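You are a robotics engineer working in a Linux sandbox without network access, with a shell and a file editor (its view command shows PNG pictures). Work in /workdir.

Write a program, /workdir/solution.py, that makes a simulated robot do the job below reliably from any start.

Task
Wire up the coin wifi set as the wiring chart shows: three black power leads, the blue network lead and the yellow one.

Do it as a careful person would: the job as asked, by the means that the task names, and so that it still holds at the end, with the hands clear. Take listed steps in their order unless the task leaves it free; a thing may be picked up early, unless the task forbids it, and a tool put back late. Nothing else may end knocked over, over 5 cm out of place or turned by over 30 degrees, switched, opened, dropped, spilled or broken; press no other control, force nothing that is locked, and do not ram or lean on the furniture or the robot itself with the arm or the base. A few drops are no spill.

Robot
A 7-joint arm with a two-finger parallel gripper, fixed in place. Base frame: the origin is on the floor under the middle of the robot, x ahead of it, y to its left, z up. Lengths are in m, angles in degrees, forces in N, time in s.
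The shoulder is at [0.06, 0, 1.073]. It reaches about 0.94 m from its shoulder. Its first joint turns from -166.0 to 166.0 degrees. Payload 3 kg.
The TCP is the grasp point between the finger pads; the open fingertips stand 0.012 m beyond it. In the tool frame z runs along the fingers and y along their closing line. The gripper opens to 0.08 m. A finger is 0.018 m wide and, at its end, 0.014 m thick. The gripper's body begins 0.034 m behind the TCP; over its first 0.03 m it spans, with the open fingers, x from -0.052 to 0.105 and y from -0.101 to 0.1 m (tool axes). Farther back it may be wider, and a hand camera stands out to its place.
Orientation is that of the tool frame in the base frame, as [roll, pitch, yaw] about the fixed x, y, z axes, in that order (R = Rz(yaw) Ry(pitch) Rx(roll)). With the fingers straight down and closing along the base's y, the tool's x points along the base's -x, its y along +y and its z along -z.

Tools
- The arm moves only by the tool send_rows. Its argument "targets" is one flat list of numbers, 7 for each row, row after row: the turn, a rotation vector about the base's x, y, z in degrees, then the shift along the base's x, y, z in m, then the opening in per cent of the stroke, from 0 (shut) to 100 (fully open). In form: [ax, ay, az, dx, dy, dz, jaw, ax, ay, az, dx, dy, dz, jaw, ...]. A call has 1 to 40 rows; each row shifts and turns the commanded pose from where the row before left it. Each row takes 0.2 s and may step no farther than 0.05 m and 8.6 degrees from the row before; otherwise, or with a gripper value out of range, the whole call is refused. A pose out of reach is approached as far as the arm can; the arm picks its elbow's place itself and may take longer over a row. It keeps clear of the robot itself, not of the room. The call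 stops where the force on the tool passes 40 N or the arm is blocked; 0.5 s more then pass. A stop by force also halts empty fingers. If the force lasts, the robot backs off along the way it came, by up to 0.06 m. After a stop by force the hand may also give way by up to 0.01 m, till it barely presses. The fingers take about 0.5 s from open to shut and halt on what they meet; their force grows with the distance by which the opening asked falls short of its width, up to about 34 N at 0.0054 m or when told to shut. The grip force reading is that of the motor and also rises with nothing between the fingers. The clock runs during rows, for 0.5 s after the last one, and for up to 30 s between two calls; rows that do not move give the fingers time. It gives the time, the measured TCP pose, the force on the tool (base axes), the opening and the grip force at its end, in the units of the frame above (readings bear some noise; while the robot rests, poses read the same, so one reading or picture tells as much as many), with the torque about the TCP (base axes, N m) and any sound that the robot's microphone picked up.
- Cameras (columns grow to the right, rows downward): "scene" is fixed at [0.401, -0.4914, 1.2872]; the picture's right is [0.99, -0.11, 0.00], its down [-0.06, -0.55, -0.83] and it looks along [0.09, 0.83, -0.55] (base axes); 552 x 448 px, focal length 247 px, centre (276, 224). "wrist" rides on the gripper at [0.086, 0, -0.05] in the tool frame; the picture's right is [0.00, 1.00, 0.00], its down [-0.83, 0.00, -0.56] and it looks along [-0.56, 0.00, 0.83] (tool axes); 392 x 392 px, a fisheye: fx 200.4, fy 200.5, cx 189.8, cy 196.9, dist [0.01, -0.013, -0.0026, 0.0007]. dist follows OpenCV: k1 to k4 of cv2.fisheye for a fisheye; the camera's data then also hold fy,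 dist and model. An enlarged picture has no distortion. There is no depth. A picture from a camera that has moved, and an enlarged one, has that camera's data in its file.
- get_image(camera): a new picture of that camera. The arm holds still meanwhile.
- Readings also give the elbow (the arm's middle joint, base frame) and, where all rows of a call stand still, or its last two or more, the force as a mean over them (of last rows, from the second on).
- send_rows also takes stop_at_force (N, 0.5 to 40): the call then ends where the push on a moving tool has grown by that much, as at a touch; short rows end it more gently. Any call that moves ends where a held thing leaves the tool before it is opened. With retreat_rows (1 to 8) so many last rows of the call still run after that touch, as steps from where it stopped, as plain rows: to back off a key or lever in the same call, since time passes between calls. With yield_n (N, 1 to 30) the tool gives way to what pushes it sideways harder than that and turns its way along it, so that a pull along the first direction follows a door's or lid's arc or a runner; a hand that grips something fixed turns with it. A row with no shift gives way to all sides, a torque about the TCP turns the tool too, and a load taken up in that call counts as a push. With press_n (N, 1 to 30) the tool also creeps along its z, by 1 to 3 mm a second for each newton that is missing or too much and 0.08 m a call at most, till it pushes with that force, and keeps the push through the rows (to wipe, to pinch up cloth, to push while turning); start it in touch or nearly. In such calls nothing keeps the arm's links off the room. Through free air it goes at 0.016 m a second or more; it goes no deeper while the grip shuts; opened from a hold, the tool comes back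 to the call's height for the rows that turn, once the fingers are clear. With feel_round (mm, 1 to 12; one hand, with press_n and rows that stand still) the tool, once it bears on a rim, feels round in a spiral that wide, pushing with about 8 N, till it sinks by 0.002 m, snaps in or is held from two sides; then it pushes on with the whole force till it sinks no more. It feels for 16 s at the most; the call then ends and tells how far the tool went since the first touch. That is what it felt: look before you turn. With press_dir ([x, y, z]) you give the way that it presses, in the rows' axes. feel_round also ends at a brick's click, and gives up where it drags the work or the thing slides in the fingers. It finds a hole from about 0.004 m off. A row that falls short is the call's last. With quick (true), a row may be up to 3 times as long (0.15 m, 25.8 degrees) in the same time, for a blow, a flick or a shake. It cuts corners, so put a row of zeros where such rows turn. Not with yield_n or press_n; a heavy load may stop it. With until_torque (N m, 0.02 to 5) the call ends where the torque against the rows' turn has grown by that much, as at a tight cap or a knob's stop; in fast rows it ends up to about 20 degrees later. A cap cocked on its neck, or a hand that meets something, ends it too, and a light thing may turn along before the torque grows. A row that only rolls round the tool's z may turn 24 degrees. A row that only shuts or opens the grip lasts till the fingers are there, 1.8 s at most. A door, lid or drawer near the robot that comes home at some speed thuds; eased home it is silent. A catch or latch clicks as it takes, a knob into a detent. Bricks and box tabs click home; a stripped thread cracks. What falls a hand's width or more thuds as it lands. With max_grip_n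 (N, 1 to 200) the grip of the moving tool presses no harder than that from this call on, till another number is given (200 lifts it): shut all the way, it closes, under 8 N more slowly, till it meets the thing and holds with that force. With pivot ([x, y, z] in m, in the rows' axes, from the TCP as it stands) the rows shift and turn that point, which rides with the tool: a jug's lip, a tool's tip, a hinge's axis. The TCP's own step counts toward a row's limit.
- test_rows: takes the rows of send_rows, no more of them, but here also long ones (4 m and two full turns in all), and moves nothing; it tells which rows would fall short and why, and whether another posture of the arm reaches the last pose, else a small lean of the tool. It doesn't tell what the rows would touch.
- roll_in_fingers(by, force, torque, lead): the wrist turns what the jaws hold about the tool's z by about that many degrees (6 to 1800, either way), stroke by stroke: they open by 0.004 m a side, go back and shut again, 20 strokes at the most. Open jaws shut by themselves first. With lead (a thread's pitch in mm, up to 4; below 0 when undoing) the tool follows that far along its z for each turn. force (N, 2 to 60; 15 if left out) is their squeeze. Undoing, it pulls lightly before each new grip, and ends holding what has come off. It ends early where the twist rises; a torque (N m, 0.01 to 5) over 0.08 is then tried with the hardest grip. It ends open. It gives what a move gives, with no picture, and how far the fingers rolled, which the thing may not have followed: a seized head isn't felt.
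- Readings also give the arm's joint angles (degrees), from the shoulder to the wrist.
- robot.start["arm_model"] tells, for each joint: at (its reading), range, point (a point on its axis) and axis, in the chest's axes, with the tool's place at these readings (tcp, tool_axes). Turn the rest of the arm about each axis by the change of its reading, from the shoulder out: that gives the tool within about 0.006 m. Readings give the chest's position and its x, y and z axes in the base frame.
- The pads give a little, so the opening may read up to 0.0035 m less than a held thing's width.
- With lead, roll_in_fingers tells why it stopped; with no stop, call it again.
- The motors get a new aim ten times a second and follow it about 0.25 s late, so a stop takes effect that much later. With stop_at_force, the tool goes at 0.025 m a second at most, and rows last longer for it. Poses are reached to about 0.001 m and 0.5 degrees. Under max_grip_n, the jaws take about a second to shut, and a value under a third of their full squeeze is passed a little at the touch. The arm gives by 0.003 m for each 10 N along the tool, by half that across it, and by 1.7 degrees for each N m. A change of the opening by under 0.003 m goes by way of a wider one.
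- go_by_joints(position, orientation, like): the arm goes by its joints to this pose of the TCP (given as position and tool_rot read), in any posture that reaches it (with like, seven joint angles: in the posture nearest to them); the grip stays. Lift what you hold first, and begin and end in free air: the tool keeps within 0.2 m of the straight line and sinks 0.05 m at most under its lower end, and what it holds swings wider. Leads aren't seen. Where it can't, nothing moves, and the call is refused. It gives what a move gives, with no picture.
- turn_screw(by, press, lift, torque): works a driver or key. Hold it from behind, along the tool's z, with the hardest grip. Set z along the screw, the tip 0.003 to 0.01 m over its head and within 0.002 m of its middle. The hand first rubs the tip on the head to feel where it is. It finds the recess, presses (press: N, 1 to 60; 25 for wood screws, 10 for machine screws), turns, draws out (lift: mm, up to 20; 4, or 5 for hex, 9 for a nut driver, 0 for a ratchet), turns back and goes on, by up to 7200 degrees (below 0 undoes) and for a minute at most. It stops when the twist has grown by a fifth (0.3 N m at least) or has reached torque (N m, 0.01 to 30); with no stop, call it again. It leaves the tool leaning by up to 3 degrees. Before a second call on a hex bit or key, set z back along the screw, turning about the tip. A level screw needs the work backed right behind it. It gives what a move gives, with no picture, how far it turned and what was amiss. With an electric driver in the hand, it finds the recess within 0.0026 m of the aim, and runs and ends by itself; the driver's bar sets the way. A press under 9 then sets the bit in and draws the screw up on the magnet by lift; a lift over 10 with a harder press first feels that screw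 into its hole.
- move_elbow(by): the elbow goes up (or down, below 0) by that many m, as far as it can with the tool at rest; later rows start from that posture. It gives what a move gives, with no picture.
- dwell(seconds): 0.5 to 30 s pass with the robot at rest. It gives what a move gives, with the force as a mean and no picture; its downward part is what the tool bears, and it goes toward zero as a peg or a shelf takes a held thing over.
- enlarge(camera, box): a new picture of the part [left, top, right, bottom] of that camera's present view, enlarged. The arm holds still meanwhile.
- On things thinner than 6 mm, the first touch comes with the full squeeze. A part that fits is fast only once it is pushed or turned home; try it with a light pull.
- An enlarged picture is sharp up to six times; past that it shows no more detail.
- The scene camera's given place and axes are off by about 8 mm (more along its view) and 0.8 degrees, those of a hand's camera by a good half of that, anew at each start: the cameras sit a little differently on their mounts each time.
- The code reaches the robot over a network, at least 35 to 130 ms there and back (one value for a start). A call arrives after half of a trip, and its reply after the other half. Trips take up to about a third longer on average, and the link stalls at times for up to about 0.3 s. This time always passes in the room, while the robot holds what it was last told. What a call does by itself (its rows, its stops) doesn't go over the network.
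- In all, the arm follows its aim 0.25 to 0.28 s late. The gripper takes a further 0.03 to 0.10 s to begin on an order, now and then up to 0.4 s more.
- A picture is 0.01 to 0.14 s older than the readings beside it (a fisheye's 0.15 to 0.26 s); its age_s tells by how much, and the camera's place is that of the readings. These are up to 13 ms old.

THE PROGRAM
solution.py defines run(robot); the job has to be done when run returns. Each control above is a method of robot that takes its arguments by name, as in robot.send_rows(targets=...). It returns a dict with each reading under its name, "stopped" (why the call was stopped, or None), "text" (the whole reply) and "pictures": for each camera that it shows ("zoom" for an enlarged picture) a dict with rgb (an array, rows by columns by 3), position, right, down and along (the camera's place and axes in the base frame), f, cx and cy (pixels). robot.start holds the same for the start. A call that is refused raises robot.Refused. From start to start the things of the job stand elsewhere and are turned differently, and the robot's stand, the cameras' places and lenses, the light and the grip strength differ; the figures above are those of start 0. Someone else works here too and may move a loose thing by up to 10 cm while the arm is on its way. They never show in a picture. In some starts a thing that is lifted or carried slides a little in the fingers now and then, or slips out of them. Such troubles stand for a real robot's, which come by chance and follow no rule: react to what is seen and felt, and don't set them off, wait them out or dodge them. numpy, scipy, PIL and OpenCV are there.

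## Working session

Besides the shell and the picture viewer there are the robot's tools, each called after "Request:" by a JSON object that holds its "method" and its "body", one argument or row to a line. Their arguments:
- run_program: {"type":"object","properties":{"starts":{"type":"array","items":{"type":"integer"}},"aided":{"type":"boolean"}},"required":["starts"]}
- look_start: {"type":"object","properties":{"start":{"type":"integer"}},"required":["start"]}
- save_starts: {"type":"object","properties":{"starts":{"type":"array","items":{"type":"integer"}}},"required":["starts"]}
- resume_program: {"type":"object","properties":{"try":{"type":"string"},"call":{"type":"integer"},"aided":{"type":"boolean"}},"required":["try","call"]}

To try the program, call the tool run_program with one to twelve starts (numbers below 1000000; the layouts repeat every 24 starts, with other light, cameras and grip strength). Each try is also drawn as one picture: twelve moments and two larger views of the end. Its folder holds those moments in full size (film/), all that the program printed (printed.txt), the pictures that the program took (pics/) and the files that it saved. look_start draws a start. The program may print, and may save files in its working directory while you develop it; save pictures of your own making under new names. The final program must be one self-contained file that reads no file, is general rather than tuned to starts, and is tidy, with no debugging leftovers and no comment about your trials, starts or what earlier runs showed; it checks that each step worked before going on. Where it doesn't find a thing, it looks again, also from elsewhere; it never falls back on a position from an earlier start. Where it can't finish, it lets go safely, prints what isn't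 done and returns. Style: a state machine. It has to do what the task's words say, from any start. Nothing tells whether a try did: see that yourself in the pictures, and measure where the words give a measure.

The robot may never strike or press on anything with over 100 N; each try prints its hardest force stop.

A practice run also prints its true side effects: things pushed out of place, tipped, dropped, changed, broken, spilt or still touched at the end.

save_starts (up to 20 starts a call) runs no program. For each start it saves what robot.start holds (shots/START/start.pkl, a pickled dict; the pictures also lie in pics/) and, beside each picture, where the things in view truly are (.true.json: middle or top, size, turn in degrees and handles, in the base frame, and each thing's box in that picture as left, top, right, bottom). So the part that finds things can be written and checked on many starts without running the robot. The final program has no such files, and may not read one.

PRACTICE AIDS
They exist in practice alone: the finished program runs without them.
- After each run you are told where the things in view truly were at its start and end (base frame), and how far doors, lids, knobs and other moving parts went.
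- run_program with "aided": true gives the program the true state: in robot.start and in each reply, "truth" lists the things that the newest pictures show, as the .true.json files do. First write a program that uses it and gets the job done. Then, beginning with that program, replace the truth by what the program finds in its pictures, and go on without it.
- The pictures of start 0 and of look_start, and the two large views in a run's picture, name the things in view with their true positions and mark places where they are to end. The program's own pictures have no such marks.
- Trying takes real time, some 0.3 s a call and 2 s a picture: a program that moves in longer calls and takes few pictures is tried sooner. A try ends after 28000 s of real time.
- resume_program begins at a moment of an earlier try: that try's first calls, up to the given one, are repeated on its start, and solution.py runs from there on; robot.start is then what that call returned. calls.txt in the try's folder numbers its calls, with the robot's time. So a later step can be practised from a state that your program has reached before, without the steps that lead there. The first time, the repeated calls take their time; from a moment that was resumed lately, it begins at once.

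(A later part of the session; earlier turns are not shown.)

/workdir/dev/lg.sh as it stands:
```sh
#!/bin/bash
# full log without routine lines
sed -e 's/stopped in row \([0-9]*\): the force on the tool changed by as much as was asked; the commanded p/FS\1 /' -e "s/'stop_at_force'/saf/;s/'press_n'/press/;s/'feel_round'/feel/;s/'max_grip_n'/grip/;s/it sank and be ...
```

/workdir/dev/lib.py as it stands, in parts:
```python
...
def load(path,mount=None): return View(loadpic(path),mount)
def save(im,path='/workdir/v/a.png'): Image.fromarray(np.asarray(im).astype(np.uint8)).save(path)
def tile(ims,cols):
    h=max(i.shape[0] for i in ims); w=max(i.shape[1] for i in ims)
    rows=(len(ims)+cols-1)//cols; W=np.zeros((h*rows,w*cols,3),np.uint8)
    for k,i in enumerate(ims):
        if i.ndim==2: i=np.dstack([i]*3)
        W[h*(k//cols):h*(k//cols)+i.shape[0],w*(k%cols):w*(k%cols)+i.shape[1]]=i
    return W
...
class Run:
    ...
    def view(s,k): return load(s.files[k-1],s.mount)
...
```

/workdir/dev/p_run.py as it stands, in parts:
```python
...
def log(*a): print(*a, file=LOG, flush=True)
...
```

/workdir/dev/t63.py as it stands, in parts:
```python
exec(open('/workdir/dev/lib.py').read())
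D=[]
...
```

```bash
cd /workdir && cat dev/t47.py; cat dev/lib.py; ls runs | sed 's/_start.*//' | uniq -c | tail -20
```

```text
import sys,glob,re,os
for d in sorted(sum((glob.glob(f'/workdir/runs/{r}_*') for r in sys.argv[1:]),[])):
    try: L=open(d+'/log.txt').read().splitlines()
    except: continue
    P=open(d+'/printed.txt').read() if os.path.exists(d+'/printed.txt') else ''
    m=re.search(r'plugged (\d+) tries (\[.*?\])',P)
    c=lambda p: sum(bool(re.search(p,l)) for l in L)
    odd=[]
    for i,l in enumerate(L):
        k=re.search(r'true held (\[.*?\]) tilt (\d+)',l)
        if k and abs(int(k[2])-90)>6:
            nxt=next((x for x in L[i+1:] if ' insert > ' in x),'')
            odd.append(k[2]+('+' if 'try_hold' in nxt else '-'))
    print(os.path.basename(d), m and m[1], m and m[2].replace(' ',''), 'pop',c(r' pop')-c(r'unplug > (hoist|lay)'),'unpl',c(r' unplug > '),'hoist',c(r' hoist > '),'pinch',c(r' pinch > '),'strt',c(r' straighten > '),'wd',c('> withdraw'),'short',c(' short '),'slip',c('held thing left'),'tilt',odd, 'STUCK' if 'STUCK' in P else '')
import glob, json, os, pickle, sys, time
from PIL import Image
for _f in sorted(glob.glob('/workdir/src/*.py')):
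    exec(compile(open(_f).read(), _f, 'exec'))
def loadpic(path):
    path=path.replace('.png','')
    d=json.load(open(path+'.json')); d['rgb']=np.array(Image.open(path+'.png').convert('RGB')); return d
def load(path,mount=None): return View(loadpic(path),mount)
def save(im,path='/workdir/v/a.png'): Image.fromarray(np.asarray(im).astype(np.uint8)).save(path)
def tile(ims,cols):
    h=max(i.shape[0] for i in ims); w=max(i.shape[1] for i in ims)
    rows=(len(ims)+cols-1)//cols; W=np.zeros((h*rows,w*cols,3),np.uint8)
    for k,i in enumerate(ims):
        if i.ndim==2: i=np.dstack([i]*3)
        W[h*(k//cols):h*(k//cols)+i.shape[0],w*(k%cols):w*(k%cols)+i.shape[1]]=i
    return W
np.set_printoptions(precision=4,suppress=True,linewidth=170)
class Run:
    def __init__(s,name):
        s.dir=sorted(glob.glob(f'/workdir/runs/{name}*'))[-1]; s.rec=pickle.load(open(s.dir+'/rec.pkl','rb'))
        s.files=[f for f in sorted(glob.glob(s.dir+'/pics/*.png'),key=lambda f:int(os.path.basename(f).split('_')[0])) if not os.path.basename(f).startswith('000')]
        r=s.rec[0]; s.row=Frame(r['o'],r['yaw']); s.mount=r['mount']
    def view(s,k): return load(s.files[k-1],s.mount)
    def sheet(s,i):
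        n=s.rec[i]['pics']; return Sheet([s.view(k) for k in range(n-9,n+1)],s.row,(-.31,-.42),(0.005,.68),.0006)
    def plugged(s,i): return {k:seated(c,k) for k,c in s.rec[i]['plugged'].items()}
    def loose(s,i,sh):
        L=[]
        for c,n in dict(black=6,blue=2,yellow=2).items():
            t=[p for p in s.plugged(i).values() if p.colour==c]
            if len(t)<n: L+=find_plugs(sh,c,n-len(t),t)
        return L
    def photo(s,i,res=.001):
        n=s.rec[i]['pics']; V=[s.view(k) for k in range(n-9,n+1)]
        y,x=np.meshgrid(.62-np.arange(int(.97/res))*res,.02-np.arange(round(.35/res))*res)
        G=s.row.world(np.stack([x,y,0*x+.002],-1)); best=np.full(x.shape,-1e9); im=np.zeros(x.shape+(3,),np.uint8)
        for v in V:
            uv=v.pixel(G); d=np.minimum(uv.min(-1),(392-uv).min(-1)); k=d>best; best[k]=d[k]; im[k]=v.sample(G)[k]
        return im
def pl(p): return p and f"{p.colour[:3]}({p.p[0]*1000:.0f},{p.p[1]*1000:.0f},{p.yaw:.0f}|{p.score:.2f})"
def show(sh):
    im=np.full(sh.shape+(3,),255.)
    for lay,c in ((sh.metal,(255,0,255)),(sh.ink['black'],(0,0,0)),(sh.ink['blue'],(0,80,255)),(sh.ink['yellow'],(230,180,0))):
        im=im*(1-lay[...,None])+lay[...,None]*c
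    im[sh.seen==0]=(200,255,200)
    return np.ascontiguousarray(im.astype(np.uint8))
def draw(sh,P,im):
    for p in P:
        for part in p.parts():
            k=(sh.flat(part)-sh.lo)/sh.res
            cv2.polylines(im,[cv2.convexHull(np.round(k[:,::-1]*8).astype(np.int32))],True,(255,0,0),1,cv2.LINE_AA,3)
    return im
import ctypes
_c = ctypes.CDLL('libc.so.6'); _c.mallopt(-3, 32 << 20); _c.mallopt(-1, 1 << 30); cv2.setNumThreads(1)
      4 018
      6 019
      2 020
      4 021
      6 022
      1 023
      1 024
      6 025
     12 026
      8 027
      8 028
      8 029
      8 030
      8 031
     12 032
      4 033
      4 034
     12 035
      2 043
     12 044
```

```bash
cd /workdir && cat > dev/t70.py <<'E'
# insertion outcomes by kind against the true held pose
import sys,re,glob,numpy as np
rows=[]
for run in sys.argv[1:]:
  for d in sorted(glob.glob(f'/workdir/runs/{run}_*')):
    try: L=open(d+'/log.txt').read().split('\n')
    except Exception: continue
    col=None
    for i,l in enumerate(L):
        m=re.search(r'approach > take (\w\w\w)\(',l)
        if m: col=m[1]
        m=re.match(r'(\d+) \S+ carry > insert true held \[(.*?)\] tilt (\d+) pic (\d+)',l)
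        if m:
            h=[float(x) for x in m[2].split()]; feel=0; out='?'; y=None
            for k in L[i+1:i+12]:
                feel+='feel_round' in k
                mm=re.search(r'\} \[\s*(\S+)\s+(\S+)\s+(\S+?)\s*\]',k)
                if mm and y is None: y=float(mm[2])
                if 'insert > withdraw' in k or 'try_hold > withdraw' in k: out='FAIL'; break
                if 'try_hold > leave_in' in k: out='ok'; break
            rows.append((d.split('/')[-1],int(m[1]),col,h,int(m[3]),int(m[4]),feel,out,y))
import pickle; pickle.dump(rows,open('/tmp/held.pkl','wb'))
for kind in (('bla',),('blu','yel')):
    R=[r for r in rows if r[2] in kind]
    print(kind,len(R),'direct',sum(r[6]==0 and r[7]=='ok' for r in R),'feel',sum(r[6]>0 and r[7]=='ok' for r in R),'fail',sum(r[7]!='ok' for r in R))
    for r in R:
        if r[7]!='ok': print('  ',r)
    for lo,hi in ((0,70),(70,78),(78,83),(83,87),(87,94),(94,98),(98,104),(104,180)):
        S=[r for r in R if lo<=r[4]<hi]; print('   tilt',lo,hi,len(S),'fail',sum(r[7]!='ok' for r in S))
E
python3 dev/t70.py 028 029 030 031 032 033 034 035 044
```

```text
('bla',) 290 direct 150 feel 16 fail 124
   ('032_start24', 63, 'bla', [2.1, -0.4, -8.3], 90, 31, 0, '?', 450.8)
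   ('032_start24', 131, 'bla', [1.0, 0.1, -8.0], 90, 59, 0, '?', 175.6)
   ('032_start24', 174, 'bla', [1.2, 0.4, -10.4], 90, 74, 0, '?', 275.9)
   ('032_start24', 215, 'bla', [0.6, 0.2, -11.9], 90, 89, 1, '?', 60.8)
   ('032_start24', 254, 'bla', [4.5, 0.1, -8.8], 92, 104, 0, '?', -232.2)
   ('032_start24', 296, 'bla', [4.0, 0.5, -8.2], 90, 119, 0, '?', 225.8)
   ('032_start25', 106, 'bla', [2.5, 0.4, -8.3], 90, 46, 0, '?', 275.1)
   ('032_start25', 176, 'bla', [3.0, -0.3, -7.7], 92, 74, 0, '?', 59.8)
   ('032_start25', 215, 'bla', [5.6, 0.2, -9.1], 96, 89, 1, '?', 449.7)
   ('032_start25', 258, 'bla', [2.1, 0.4, -8.6], 91, 104, 0, '?', 175.0)
   ('032_start25', 297, 'bla', [1.5, 0.6, -7.7], 90, 119, 0, '?', -232.9)
   ('032_start25', 340, 'bla', [2.3, -0.1, -8.2], 90, 134, 0, '?', 225.0)
   ('032_start26', 65, 'bla', [2.8, 0.1, -12.1], 90, 31, 0, '?', -232.9)
   ('032_start26', 109, 'bla', [1.5, 0.1, -10.8], 90, 46, 0, '?', 225.1)
   ('032_start26', 151, 'bla', [3.6, -0.4, -11.5], 90, 61, 0, '?', 275.0)
   ('032_start26', 198, 'bla', [2.8, 0.2, -12.0], 90, 76, 0, '?', 59.7)
   ('032_start26', 236, 'bla', [2.2, -0.2, -9.1], 91, 91, 0, '?', 450.1)
   ('032_start26', 277, 'bla', [2.0, -0.3, -8.3], 90, 106, 0, '?', 175.1)
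   ('032_start27', 62, 'bla', [2.2, -0.2, -10.2], 91, 31, 0, '?', 275.7)
   ('032_start27', 102, 'bla', [1.4, -0.1, -10.9], 90, 46, 0, '?', 60.6)
   ('032_start27', 151, 'bla', [1.0, 0.1, -8.8], 90, 63, 0, '?', 450.3)
   ('032_start27', 193, 'bla', [2.3, 0.1, -7.8], 90, 78, 0, '?', 175.5)
   ('032_start27', 296, 'bla', [2.7, 0.1, -7.4], 86, 119, 0, '?', -232.3)
   ('032_start27', 362, 'bla', [2.1, -0.1, -7.6], 90, 147, 0, '?', 225.6)
   ('032_start28', 66, 'bla', [3.1, -0.1, -11.3], 90, 31, 0, '?', 274.3)
   ('032_start28', 136, 'bla', [3.0, 0.2, -10.5], 90, 59, 0, '?', 59.3)
   ('032_start28', 181, 'bla', [1.7, 0.1, -11.9], 91, 74, 0, '?', -233.7)
   ('032_start28', 222, 'bla', [0.6, -0.4, -8.9], 91, 89, 0, '?', 224.5)
   ('032_start28', 266, 'bla', [1.3, 0.4, -9.6], 90, 104, 0, '?', 174.5)
   ('032_start28', 314, 'bla', [3.1, -0.4, -8.8], 90, 119, 0, '?', 449.3)
   ('032_start31', 72, 'bla', [2.2, -0.4, -10.9], 91, 31, 0, '?', 275.7)
   ('032_start31', 113, 'bla', [0.8, -0.0, -9.5], 90, 46, 0, '?', 451.0)
   ('032_start31', 153, 'bla', [2.0, 0.3, -9.4], 90, 61, 0, '?', 175.9)
   ('032_start31', 194, 'bla', [2.3, -0.1, -8.2], 90, 76, 0, '?', 60.7)
   ('032_start31', 264, 'bla', [3.0, 0.1, -8.5], 88, 104, 1, '?', -232.5)
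   ('032_start31', 310, 'bla', [2.5, -0.4, -9.3], 92, 119, 0, '?', 225.4)
   ('032_start34', 64, 'bla', [1.9, -0.1, -8.4], 90, 31, 0, '?', 274.7)
   ('032_start34', 134, 'bla', [2.6, -0.4, -7.8], 90, 59, 0, '?', 59.9)
   ('032_start34', 182, 'bla', [3.7, 0.1, -11.0], 91, 74, 0, '?', 449.9)
   ('032_start34', 223, 'bla', [-0.6, -0.2, -7.0], 86, 89, 1, '?', 174.8)
   ('032_start34', 272, 'bla', [-0.7, -0.6, -10.9], 92, 104, 0, '?', -233.3)
   ('032_start34', 311, 'bla', [0.7, 0.1, -8.9], 90, 119, 0, '?', 225.0)
   ('032_start34', 602, 'bla', [2.9, -0.1, -12.2], 89, 223, 0, '?', -233.5)
   ('032_start34', 676, 'bla', [3.3, -0.0, -11.0], 90, 251, 0, '?', 224.8)
   ('032_start35', 66, 'bla', [3.2, -0.2, -11.3], 90, 31, 0, '?', 449.9)
   ('032_start35', 106, 'bla', [2.6, -0.2, -9.7], 91, 46, 0, '?', 174.7)
   ('032_start35', 146, 'bla', [2.5, -0.4, -11.4], 90, 61, 0, '?', -233.1)
   ('032_start35', 188, 'bla', [3.0, -0.6, -9.5], 90, 76, 0, '?', 225.1)
   ('032_start35', 223, 'bla', [2.6, -0.5, -7.9], 90, 91, 0, '?', 274.7)
   ('032_start35', 261, 'bla', [2.2, 0.8, -7.7], 90, 106, 0, '?', 59.8)
   ('032_start36', 66, 'bla', [3.1, 0.3, -9.9], 90, 31, 0, '?', 450.5)
   ('032_start36', 117, 'bla', [1.8, 0.4, -12.3], 91, 46, 1, 'FAIL', 275.9)
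   ('032_start36', 156, 'bla', [1.5, 0.2, -9.4], 90, 61, 0, '?', 175.6)
   ('032_start36', 268, 'bla', [3.6, 0.2, -9.5], 90, 102, 0, '?', -232.7)
   ('032_start36', 307, 'bla', [3.7, -0.1, -8.2], 90, 117, 0, '?', 225.5)
   ('032_start36', 848, 'bla', [2.3, -0.1, -7.4], 84, 386, 0, '?', 275.7)
   ('032_start36', 925, 'bla', [1.5, 0.1, -8.2], 85, 414, 1, '?', 60.5)
   ('032_start36', 1041, 'bla', [3.8, -0.0, -4.7], 62, 455, 2, 'FAIL', 224.9)
   ('032_start36', 1091, 'bla', [2.6, 0.4, -7.6], 81, 470, 1, '?', 225.5)
   ('032_start37', 66, 'bla', [2.2, -0.1, -8.0], 92, 31, 0, '?', 449.7)
   ('032_start37', 105, 'bla', [2.8, 0.1, -7.6], 91, 46, 0, '?', 174.7)
   ('032_start37', 153, 'bla', [3.5, -0.2, -8.5], 90, 61, 0, '?', 274.9)
   ('032_start37', 188, 'bla', [3.1, 0.1, -8.9], 91, 76, 1, '?', 59.8)
   ('032_start37', 258, 'bla', [1.7, 0.1, -7.5], 90, 104, 0, '?', -233.3)
   ('032_start37', 295, 'bla', [1.9, -0.1, -7.6], 91, 119, 0, '?', 224.7)
   ('032_start37', 677, 'bla', [0.4, 0.4, -4.6], 66, 286, 2, 'FAIL', 224.8)
   ('032_start42', 63, 'bla', [1.3, -0.1, -8.5], 90, 31, 0, '?', 175.2)
   ('032_start42', 110, 'bla', [2.3, -0.2, -10.4], 91, 46, 0, '?', 450.0)
   ('032_start42', 148, 'bla', [2.6, 0.1, -9.9], 90, 61, 0, '?', -233.0)
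   ('032_start42', 188, 'bla', [2.3, -0.3, -9.0], 90, 76, 0, '?', 225.1)
   ('032_start42', 230, 'bla', [2.2, 0.5, -8.3], 90, 91, 0, '?', 275.3)
   ('032_start42', 267, 'bla', [1.8, 0.1, -8.2], 90, 106, 0, '?', 60.1)
   ('032_start46', 68, 'bla', [1.3, 0.6, -9.3], 92, 31, 0, '?', 451.1)
   ('032_start46', 106, 'bla', [1.8, 0.3, -8.1], 90, 46, 0, '?', 176.2)
   ('032_start46', 152, 'bla', [1.1, 0.3, -12.3], 95, 61, 0, '?', 276.2)
   ('032_start46', 192, 'bla', [-1.1, -0.1, -7.7], 90, 76, 0, '?', 61.0)
   ('032_start46', 232, 'bla', [3.2, 0.1, -7.7], 91, 91, 0, '?', -231.9)
   ('032_start46', 271, 'bla', [3.6, -0.3, -9.5], 92, 106, 0, '?', 226.3)
   ('033_start26', 169, 'bla', [2.0, 0.1, -10.6], 90, 74, 0, '?', -218.5)
   ('033_start26', 252, 'bla', [2.5, 0.3, -11.4], 90, 104, 0, '?', 275.2)
   ('033_start26', 302, 'bla', [2.5, -0.1, -10.3], 90, 119, 0, '?', 270.3)
   ('033_start26', 356, 'bla', [3.0, 0.6, -8.3], 81, 134, 0, '?', 274.2)
   ('033_start26', 401, 'bla', [2.5, 0.1, -5.4], 73, 149, 2, 'FAIL', 59.4)
   ('033_start28', 139, 'bla', [2.8, 0.5, -10.8], 90, 59, 0, '?', 267.9)
   ('033_start42', 120, 'bla', [4.2, -0.2, -11.7], 90, 46, 0, '?', 171.1)
   ('033_start42', 165, 'bla', [3.5, -0.2, -12.1], 90, 61, 0, '?', 176.2)
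   ('033_start42', 215, 'bla', [2.1, 0.1, -12.4], 90, 76, 0, '?', 173.5)
   ('033_start42', 268, 'bla', [0.6, 0.6, -11.1], 91, 91, 0, '?', 174.2)
   ('033_start46', 116, 'bla', [1.2, 0.3, -8.8], 90, 46, 0, '?', 407.0)
   ('033_start46', 167, 'bla', [1.6, 0.1, -8.8], 84, 61, 0, '?', 428.6)
   ('033_start46', 213, 'bla', [1.7, 0.1, -11.6], 92, 76, 0, '?', 405.7)
   ('033_start46', 268, 'bla', [1.8, -0.6, -11.6], 90, 91, 0, '?', 427.5)
   ('034_start26', 110, 'bla', [2.5, -0.3, -11.4], 90, 46, 0, '?', -217.8)
   ('034_start26', 227, 'bla', [2.2, -0.2, -10.9], 90, 89, 0, '?', 269.5)
   ('034_start26', 312, 'bla', [1.1, 0.4, -10.8], 91, 117, 0, '?', 271.6)
   ('034_start26', 354, 'bla', [2.2, -0.1, -8.2], 91, 132, 0, '?', 270.1)
   ('034_start26', 400, 'bla', [0.0, 0.0, -8.0], 90, 147, 0, '?', 271.8)
   ('034_start26', 438, 'bla', [1.8, 0.2, -7.3], 91, 162, 0, '?', 271.8)
   ('034_start26', 483, 'bla', [1.8, 0.6, -8.0], 91, 177, 0, '?', 269.2)
   ('034_start26', 530, 'bla', [-1.2, -0.2, -8.1], 91, 192, 0, '?', 271.4)
   ('034_start26', 575, 'bla', [3.4, -0.3, -11.0], 91, 207, 0, '?', 270.6)
   ('034_start26', 615, 'bla', [6.8, 0.3, -6.6], 107, 222, 2, 'FAIL', 60.2)
   ('034_start26', 628, 'bla', [8.1, -0.0, -4.2], 129, 224, 2, 'FAIL', 60.0)
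   ('034_start31', 154, 'bla', [1.6, -0.3, -7.9], 90, 61, 0, '?', 410.1)
   ('034_start31', 196, 'bla', [2.0, -0.3, -9.3], 90, 76, 0, '?', 272.6)
   ('034_start31', 373, 'bla', [2.1, -0.1, -8.3], 90, 142, 0, '?', 428.0)
   ('034_start31', 419, 'bla', [3.0, -0.1, -8.2], 90, 157, 0, '?', 426.1)
   ('034_start35', 99, 'bla', [2.2, 0.4, -9.2], 91, 46, 0, '?', 443.5)
   ('034_start35', 142, 'bla', [2.1, 0.1, -5.1], 77, 61, 2, 'FAIL', 175.0)
   ('034_start35', 234, 'bla', [3.0, -0.1, -9.7], 90, 93, 0, '?', -233.2)
   ('034_start35', 281, 'bla', [1.6, 0.1, -6.7], 84, 108, 0, '?', -233.3)
   ('034_start35', 328, 'bla', [2.1, 0.4, -7.9], 90, 123, 0, '?', -233.4)
   ('034_start35', 378, 'bla', [2.8, -0.1, -7.2], 90, 138, 0, '?', -233.3)
   ('034_start46', 104, 'bla', [1.7, 0.1, -7.8], 90, 46, 0, '?', 408.3)
   ('034_start46', 331, 'bla', [1.8, 0.2, -11.4], 89, 123, 0, '?', 274.3)
   ('034_start46', 376, 'bla', [1.6, 0.2, -8.0], 90, 138, 0, '?', 274.0)
   ('034_start46', 505, 'bla', [7.8, 0.3, -5.6], 81, 185, 0, '?', 273.9)
   ('034_start46', 550, 'bla', [3.4, 0.4, -8.3], 90, 200, 0, '?', 274.9)
   ('034_start46', 595, 'bla', [2.7, -0.1, -7.5], 90, 215, 0, '?', 273.3)
   ('034_start46', 640, 'bla', [4.5, -0.0, -9.4], 87, 230, 0, '?', 274.4)
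   ('034_start46', 682, 'bla', [2.7, 0.1, -7.8], 94, 245, 0, '?', 274.5)
   ('034_start46', 728, 'bla', [1.6, -0.0, -6.1], 97, 260, 0, '?', 273.8)
   ('035_start56', 98, 'bla', [0.4, -0.3, -12.7], 90, 44, 1, 'FAIL', 449.4)
   ('044_start67', 292, 'bla', [2.1, -0.4, -6.1], 77, 115, 2, 'FAIL', 59.9)
   tilt 0 70 2 fail 2
   tilt 70 78 4 fail 3
   tilt 78 83 5 fail 3
   tilt 83 87 9 fail 6
   tilt 87 94 253 fail 104
   tilt 94 98 11 fail 4
   tilt 98 104 4 fail 0
   tilt 104 180 2 fail 2
('blu', 'yel') 156 direct 83 feel 18 fail 55
   ('032_start24', 340, 'blu', [3.5, -0.0, -11.7], 90, 134, 0, '?', 391.0)
   ('032_start24', 411, 'blu', [2.5, -0.1, -7.5], 90, 162, 0, '?', 0.6)
   ('032_start24', 452, 'yel', [3.0, 0.1, -7.4], 90, 177, 0, '?', -59.1)
   ('032_start24', 493, 'yel', [5.3, -0.1, -6.9], 96, 190, 1, '?', -59.4)
   ('032_start24', 564, 'yel', [4.1, 0.1, -7.8], 90, 218, 0, '?', -176.4)
   ('032_start25', 386, 'blu', [5.4, -0.4, -14.0], 90, 149, 1, '?', 390.3)
   ('032_start25', 467, 'blu', [-0.4, 0.2, -10.6], 91, 177, 0, '?', -0.0)
   ('032_start25', 514, 'yel', [2.8, 0.5, -13.6], 96, 192, 0, '?', -60.4)
   ('032_start25', 595, 'yel', [4.9, 0.1, -7.5], 89, 220, 0, '?', -177.2)
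   ('032_start26', 317, 'blu', [3.7, 0.2, -11.4], 90, 121, 0, '?', 390.3)
   ('032_start26', 360, 'blu', [8.6, 0.1, -8.6], 89, 136, 0, '?', -0.1)
   ('032_start26', 405, 'yel', [3.2, -0.1, -9.0], 90, 151, 0, '?', -60.3)
   ('032_start26', 450, 'yel', [2.2, 0.5, -10.1], 95, 166, 0, '?', -177.3)
   ('032_start27', 399, 'blu', [3.5, -0.1, -7.6], 90, 162, 0, '?', 390.8)
   ('032_start27', 473, 'blu', [8.0, -0.6, -8.1], 90, 190, 0, '?', 0.8)
   ('032_start27', 518, 'yel', [4.4, -0.3, -7.5], 90, 205, 0, '?', -59.7)
   ('032_start27', 559, 'yel', [3.8, -0.1, -7.2], 90, 220, 1, '?', -176.5)
   ('032_start28', 357, 'blu', [5.1, -0.1, -8.6], 90, 134, 0, '?', 389.7)
   ('032_start28', 405, 'blu', [4.2, 0.1, -12.5], 90, 149, 0, '?', -0.7)
   ('032_start28', 460, 'yel', [-0.5, 0.2, -12.4], 97, 164, 1, '?', -61.0)
   ('032_start28', 502, 'yel', [5.7, -0.2, -8.1], 89, 179, 1, '?', -177.3)
   ('032_start31', 393, 'blu', [3.0, -0.3, -14.1], 90, 147, 0, '?', 390.5)
   ('032_start31', 440, 'blu', [7.2, -0.1, -12.2], 90, 162, 0, '?', 0.9)
   ('032_start31', 508, 'yel', [4.3, -0.2, -10.5], 93, 188, 0, '?', -59.5)
   ('032_start31', 546, 'yel', [4.5, 0.6, -11.3], 103, 203, 2, '?', -176.8)
   ('032_start34', 386, 'blu', [4.2, -0.3, -10.2], 90, 147, 0, '?', 390.0)
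   ('032_start34', 430, 'blu', [4.7, 0.4, -8.3], 91, 162, 0, '?', -0.0)
   ('032_start34', 718, 'blu', [5.1, 1.0, -12.5], 91, 266, 1, '?', 390.0)
   ('032_start35', 382, 'blu', [4.0, 0.3, -8.5], 89, 153, 0, '?', 390.2)
   ('032_start35', 425, 'blu', [7.3, 0.4, -6.4], 95, 166, 1, '?', 389.9)
   ('032_start35', 467, 'blu', [3.5, -0.0, -10.5], 91, 181, 0, '?', -0.1)
   ('032_start35', 551, 'yel', [3.3, 0.4, -7.6], 94, 211, 0, '?', -60.5)
   ('032_start35', 593, 'yel', [4.2, -0.4, -8.2], 90, 226, 0, '?', -177.3)
   ('032_start36', 527, 'blu', [0.8, -0.2, -9.1], 91, 234, 0, '?', 390.9)
   ('032_start36', 725, 'blu', [3.0, 0.2, -8.8], 90, 334, 0, '?', 0.6)
   ('032_start36', 971, 'yel', [5.5, 0.6, -12.6], 90, 429, 1, '?', -59.4)
   ('032_start36', 1132, 'yel', [4.0, -0.2, -7.6], 91, 485, 0, '?', -176.2)
   ('032_start37', 338, 'blu', [3.0, -0.1, -8.2], 90, 134, 1, '?', 389.9)
   ('032_start37', 381, 'blu', [3.5, -0.1, -7.2], 90, 149, 0, '?', -0.1)
   ('032_start37', 438, 'yel', [1.8, -0.0, -10.3], 90, 175, 1, '?', -60.7)
   ('032_start37', 566, 'yel', [2.0, -0.1, -7.0], 90, 234, 0, '?', -233.4)
   ('032_start42', 341, 'blu', [7.4, -0.3, -10.0], 90, 134, 0, '?', 390.5)
   ('032_start42', 413, 'blu', [3.7, 0.6, -8.6], 90, 162, 0, '?', -0.0)
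   ('032_start42', 461, 'yel', [4.0, -0.3, -8.3], 90, 177, 0, '?', -176.5)
   ('032_start42', 507, 'yel', [2.7, -0.0, -8.2], 89, 192, 0, '?', -59.9)
   ('032_start46', 318, 'blu', [2.2, -0.1, -12.2], 90, 121, 1, '?', 391.3)
   ('032_start46', 367, 'blu', [-1.1, -0.2, -12.1], 90, 136, 1, '?', 0.8)
   ('032_start46', 431, 'yel', [4.9, -0.3, -14.4], 99, 162, 1, '?', -59.1)
   ('032_start46', 473, 'yel', [3.0, 0.4, -8.4], 98, 177, 1, '?', -176.1)
   ('044_start66', 530, 'blu', [2.1, -0.0, -3.9], 76, 201, 2, 'FAIL', 0.6)
   ('044_start66', 574, 'blu', [-3.7, 0.1, 2.8], 57, 216, 2, 'FAIL', 0.8)
   ('044_start66', 621, 'blu', [0.8, -0.4, -5.9], 78, 231, 2, 'FAIL', 0.9)
   ('044_start66', 672, 'blu', [1.6, -0.4, -6.9], 73, 246, 2, 'FAIL', 0.3)
   ('044_start68', 453, 'yel', [0.9, 0.1, -5.4], 76, 166, 2, 'FAIL', -177.1)
   ('044_start71', 354, 'blu', [3.3, 0.1, -7.0], 89, 134, 2, 'FAIL', 391.1)
   tilt 0 70 1 fail 1
   tilt 70 78 3 fail 3
   tilt 78 83 1 fail 1
   tilt 83 87 5 fail 0
   tilt 87 94 130 fail 41
   tilt 94 98 13 fail 6
   tilt 98 104 3 fail 3
   tilt 104 180 0 fail 0
```

```bash
cd /workdir && cat > dev/t71.py <<'E'
exec(open('/workdir/dev/lib.py').read())
rows=pickle.load(open('/tmp/held.pkl','rb'))
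rows=[r for r in rows if r[0][:3] in ('032','035','044')]
net=[r for r in rows if r[2]!='bla']; blk=[r for r in rows if r[2]=='bla']
sel=sorted(net,key=lambda r:r[4])[:7]+sorted(net,key=lambda r:-r[4])[:2]+[r for r in net if r[4]==90][::12][:3]+sorted(blk,key=lambda r:r[4])[:4]+[r for r in blk if r[4]==90][::40][:2]
ims=[]
for r in sel:
    R=Run(r[0]); im=R.view(r[5]).rgb.copy(); im=cv2.resize(im,(320,320)); cv2.putText(im,f'{r[0][-2:]} {r[3]} {r[4]} {r[7]}',(3,14),0,.42,(255,0,0),1); ims.append(im)
save(tile(ims,6))
E
python3 dev/t71.py
```

```text
(no output)
```

View /workdir/v/a.png

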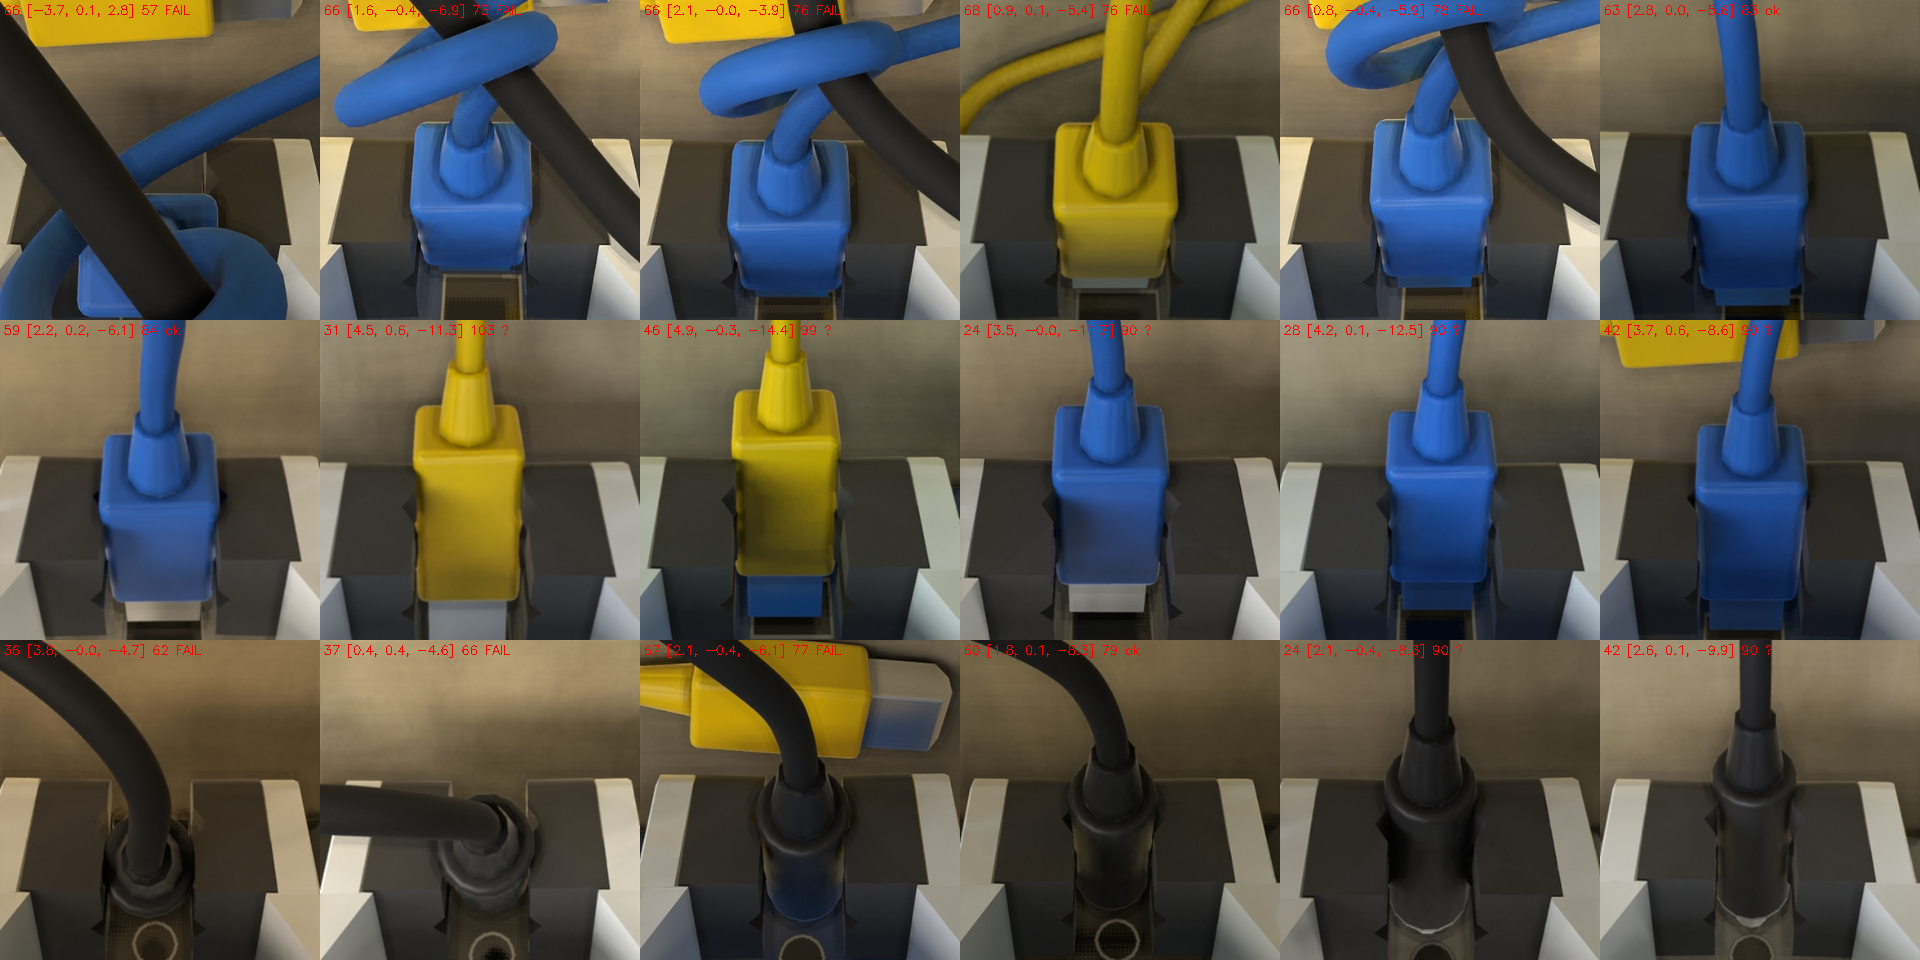

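```bash
cd /workdir && cat > dev/t72.py <<'E'
exec(open('/workdir/dev/lib.py').read())
R=Run(sys.argv[1]); save(tile([cv2.resize(R.view(int(k)).rgb,(588,588)) for k in sys.argv[2:]],3))
E
python3 dev/t72.py 044_start71 132 133 134; dev/lg.sh 044_start67 | sed -n '/^292/,+12p' | cut -c1-170;  dev/lg.sh 044_start68 | sed -n '/^453/,+12p' | cut -c1-170
```

```text
292 347s/359 carry > insert true held [ 2.1 -0.4 -6.1] tilt 77 pic 115 j [70.7, 36.7, -16.1, 116.6, 20.1, 29.5, -5.1]
       293 send {saf: 16} [-22.8  59.9  34. ] F [-2.  -0.8  2.2] 0.0104 FS13 o 
       294 send {press: 18, feel: 4} [-17.6  60.3  36.1] F [ 0.1 -0.8 -0.3] 0.0104 stopped in row 10: sank  
       295 send {press: 18, feel: 7} [-17.1  60.5  36.9] F [-0.6 -0.8 -0.6] 0.0104 stopped in row 10: sank  
295 368s/380 insert > withdraw 
296 370s/383 withdraw > carry 
302 376s/390 carry > insert true held [ 3.7 -0.5 -5.3] tilt 99 pic 117 j [63.6, 36.0, -5.7, 128.0, 22.3, -3.4, -7.9]
       303 send {saf: 16} [-16.4  59.8  28.7] F [-1.1 -0.2  0.3] 0.0104 FS18 o snap
       304 send {press: 3} [-16.4  59.8  28.7] F [ 0.4  0.1 -2. ] 0.0104  
       305 send {saf: 14} [-16.4  59.8  28.7] F [-1.7 -0.6 -0.9] 0.0104 FS7 os 
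305 384s/398 try_hold > leave_in 
       306 send {grip: 200} [-16.5  59.7  29.7] F [-0.1 -0.4  0. ] 0.0195  
308 387s/400 leave_in > scan 
453 562s/661 carry > insert true held [ 0.9  0.1 -5.4] tilt 76 pic 166 j [44.8, 38.0, -13.7, 113.7, 16.5, 30.3, -25.6]
       454 send {saf: 16} [ -24.5 -177.1   32.2] F [-2.8  0.1  0.9] 0.0146 FS12 o 
       455 send {press: 18, feel: 4} [ -18.7 -176.4   34.9] F [-1.5  0.2 -1.7] 0.0146 stopped in row 10: sank  
       456 send {press: 18, feel: 7} [ -18.  -175.4   35.9] F [-2.3  0.7 -0.5] 0.0146 stopped in row 10: sank  
456 576s/678 insert > withdraw 
457 578s/680 withdraw > lay_down 
       460 send {saf: 3} [-139.  -231.9   13.2] F [-0.4 -0.8  0.3] 0.0146  
463 593s/696 lay_down > scan to yel(-140,-230,171|-1.50) at [-140.1 -231.4]
       466 go_b {'position': [0.327, 0.4744, 1.1089], 'orientation': [-179.5, -25.8, -135.2], 'like': [60.62848638874477, 0, 0, 100, 0, 100, np.float64(15.610866361205296
478 602s/705 sort_out > choose yel(-138,-237,156|0.84)  margin 19.6 SIDE [[-141.0, -235.1]]
483 611s/709 approach > take yel(-140,-236,156|0.84) -> aerial LAN cost 0.0  roll 0 z 13.6
       488 send {saf: 3} [-138.2 -237.9   13.1] F [ 0.7 -0.1 -0.1] 0.0225  
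       489 send {saf: 3} [-139.1 -237.3   13.2] F [-0.3  1.  -0.4] 0.0225  
```

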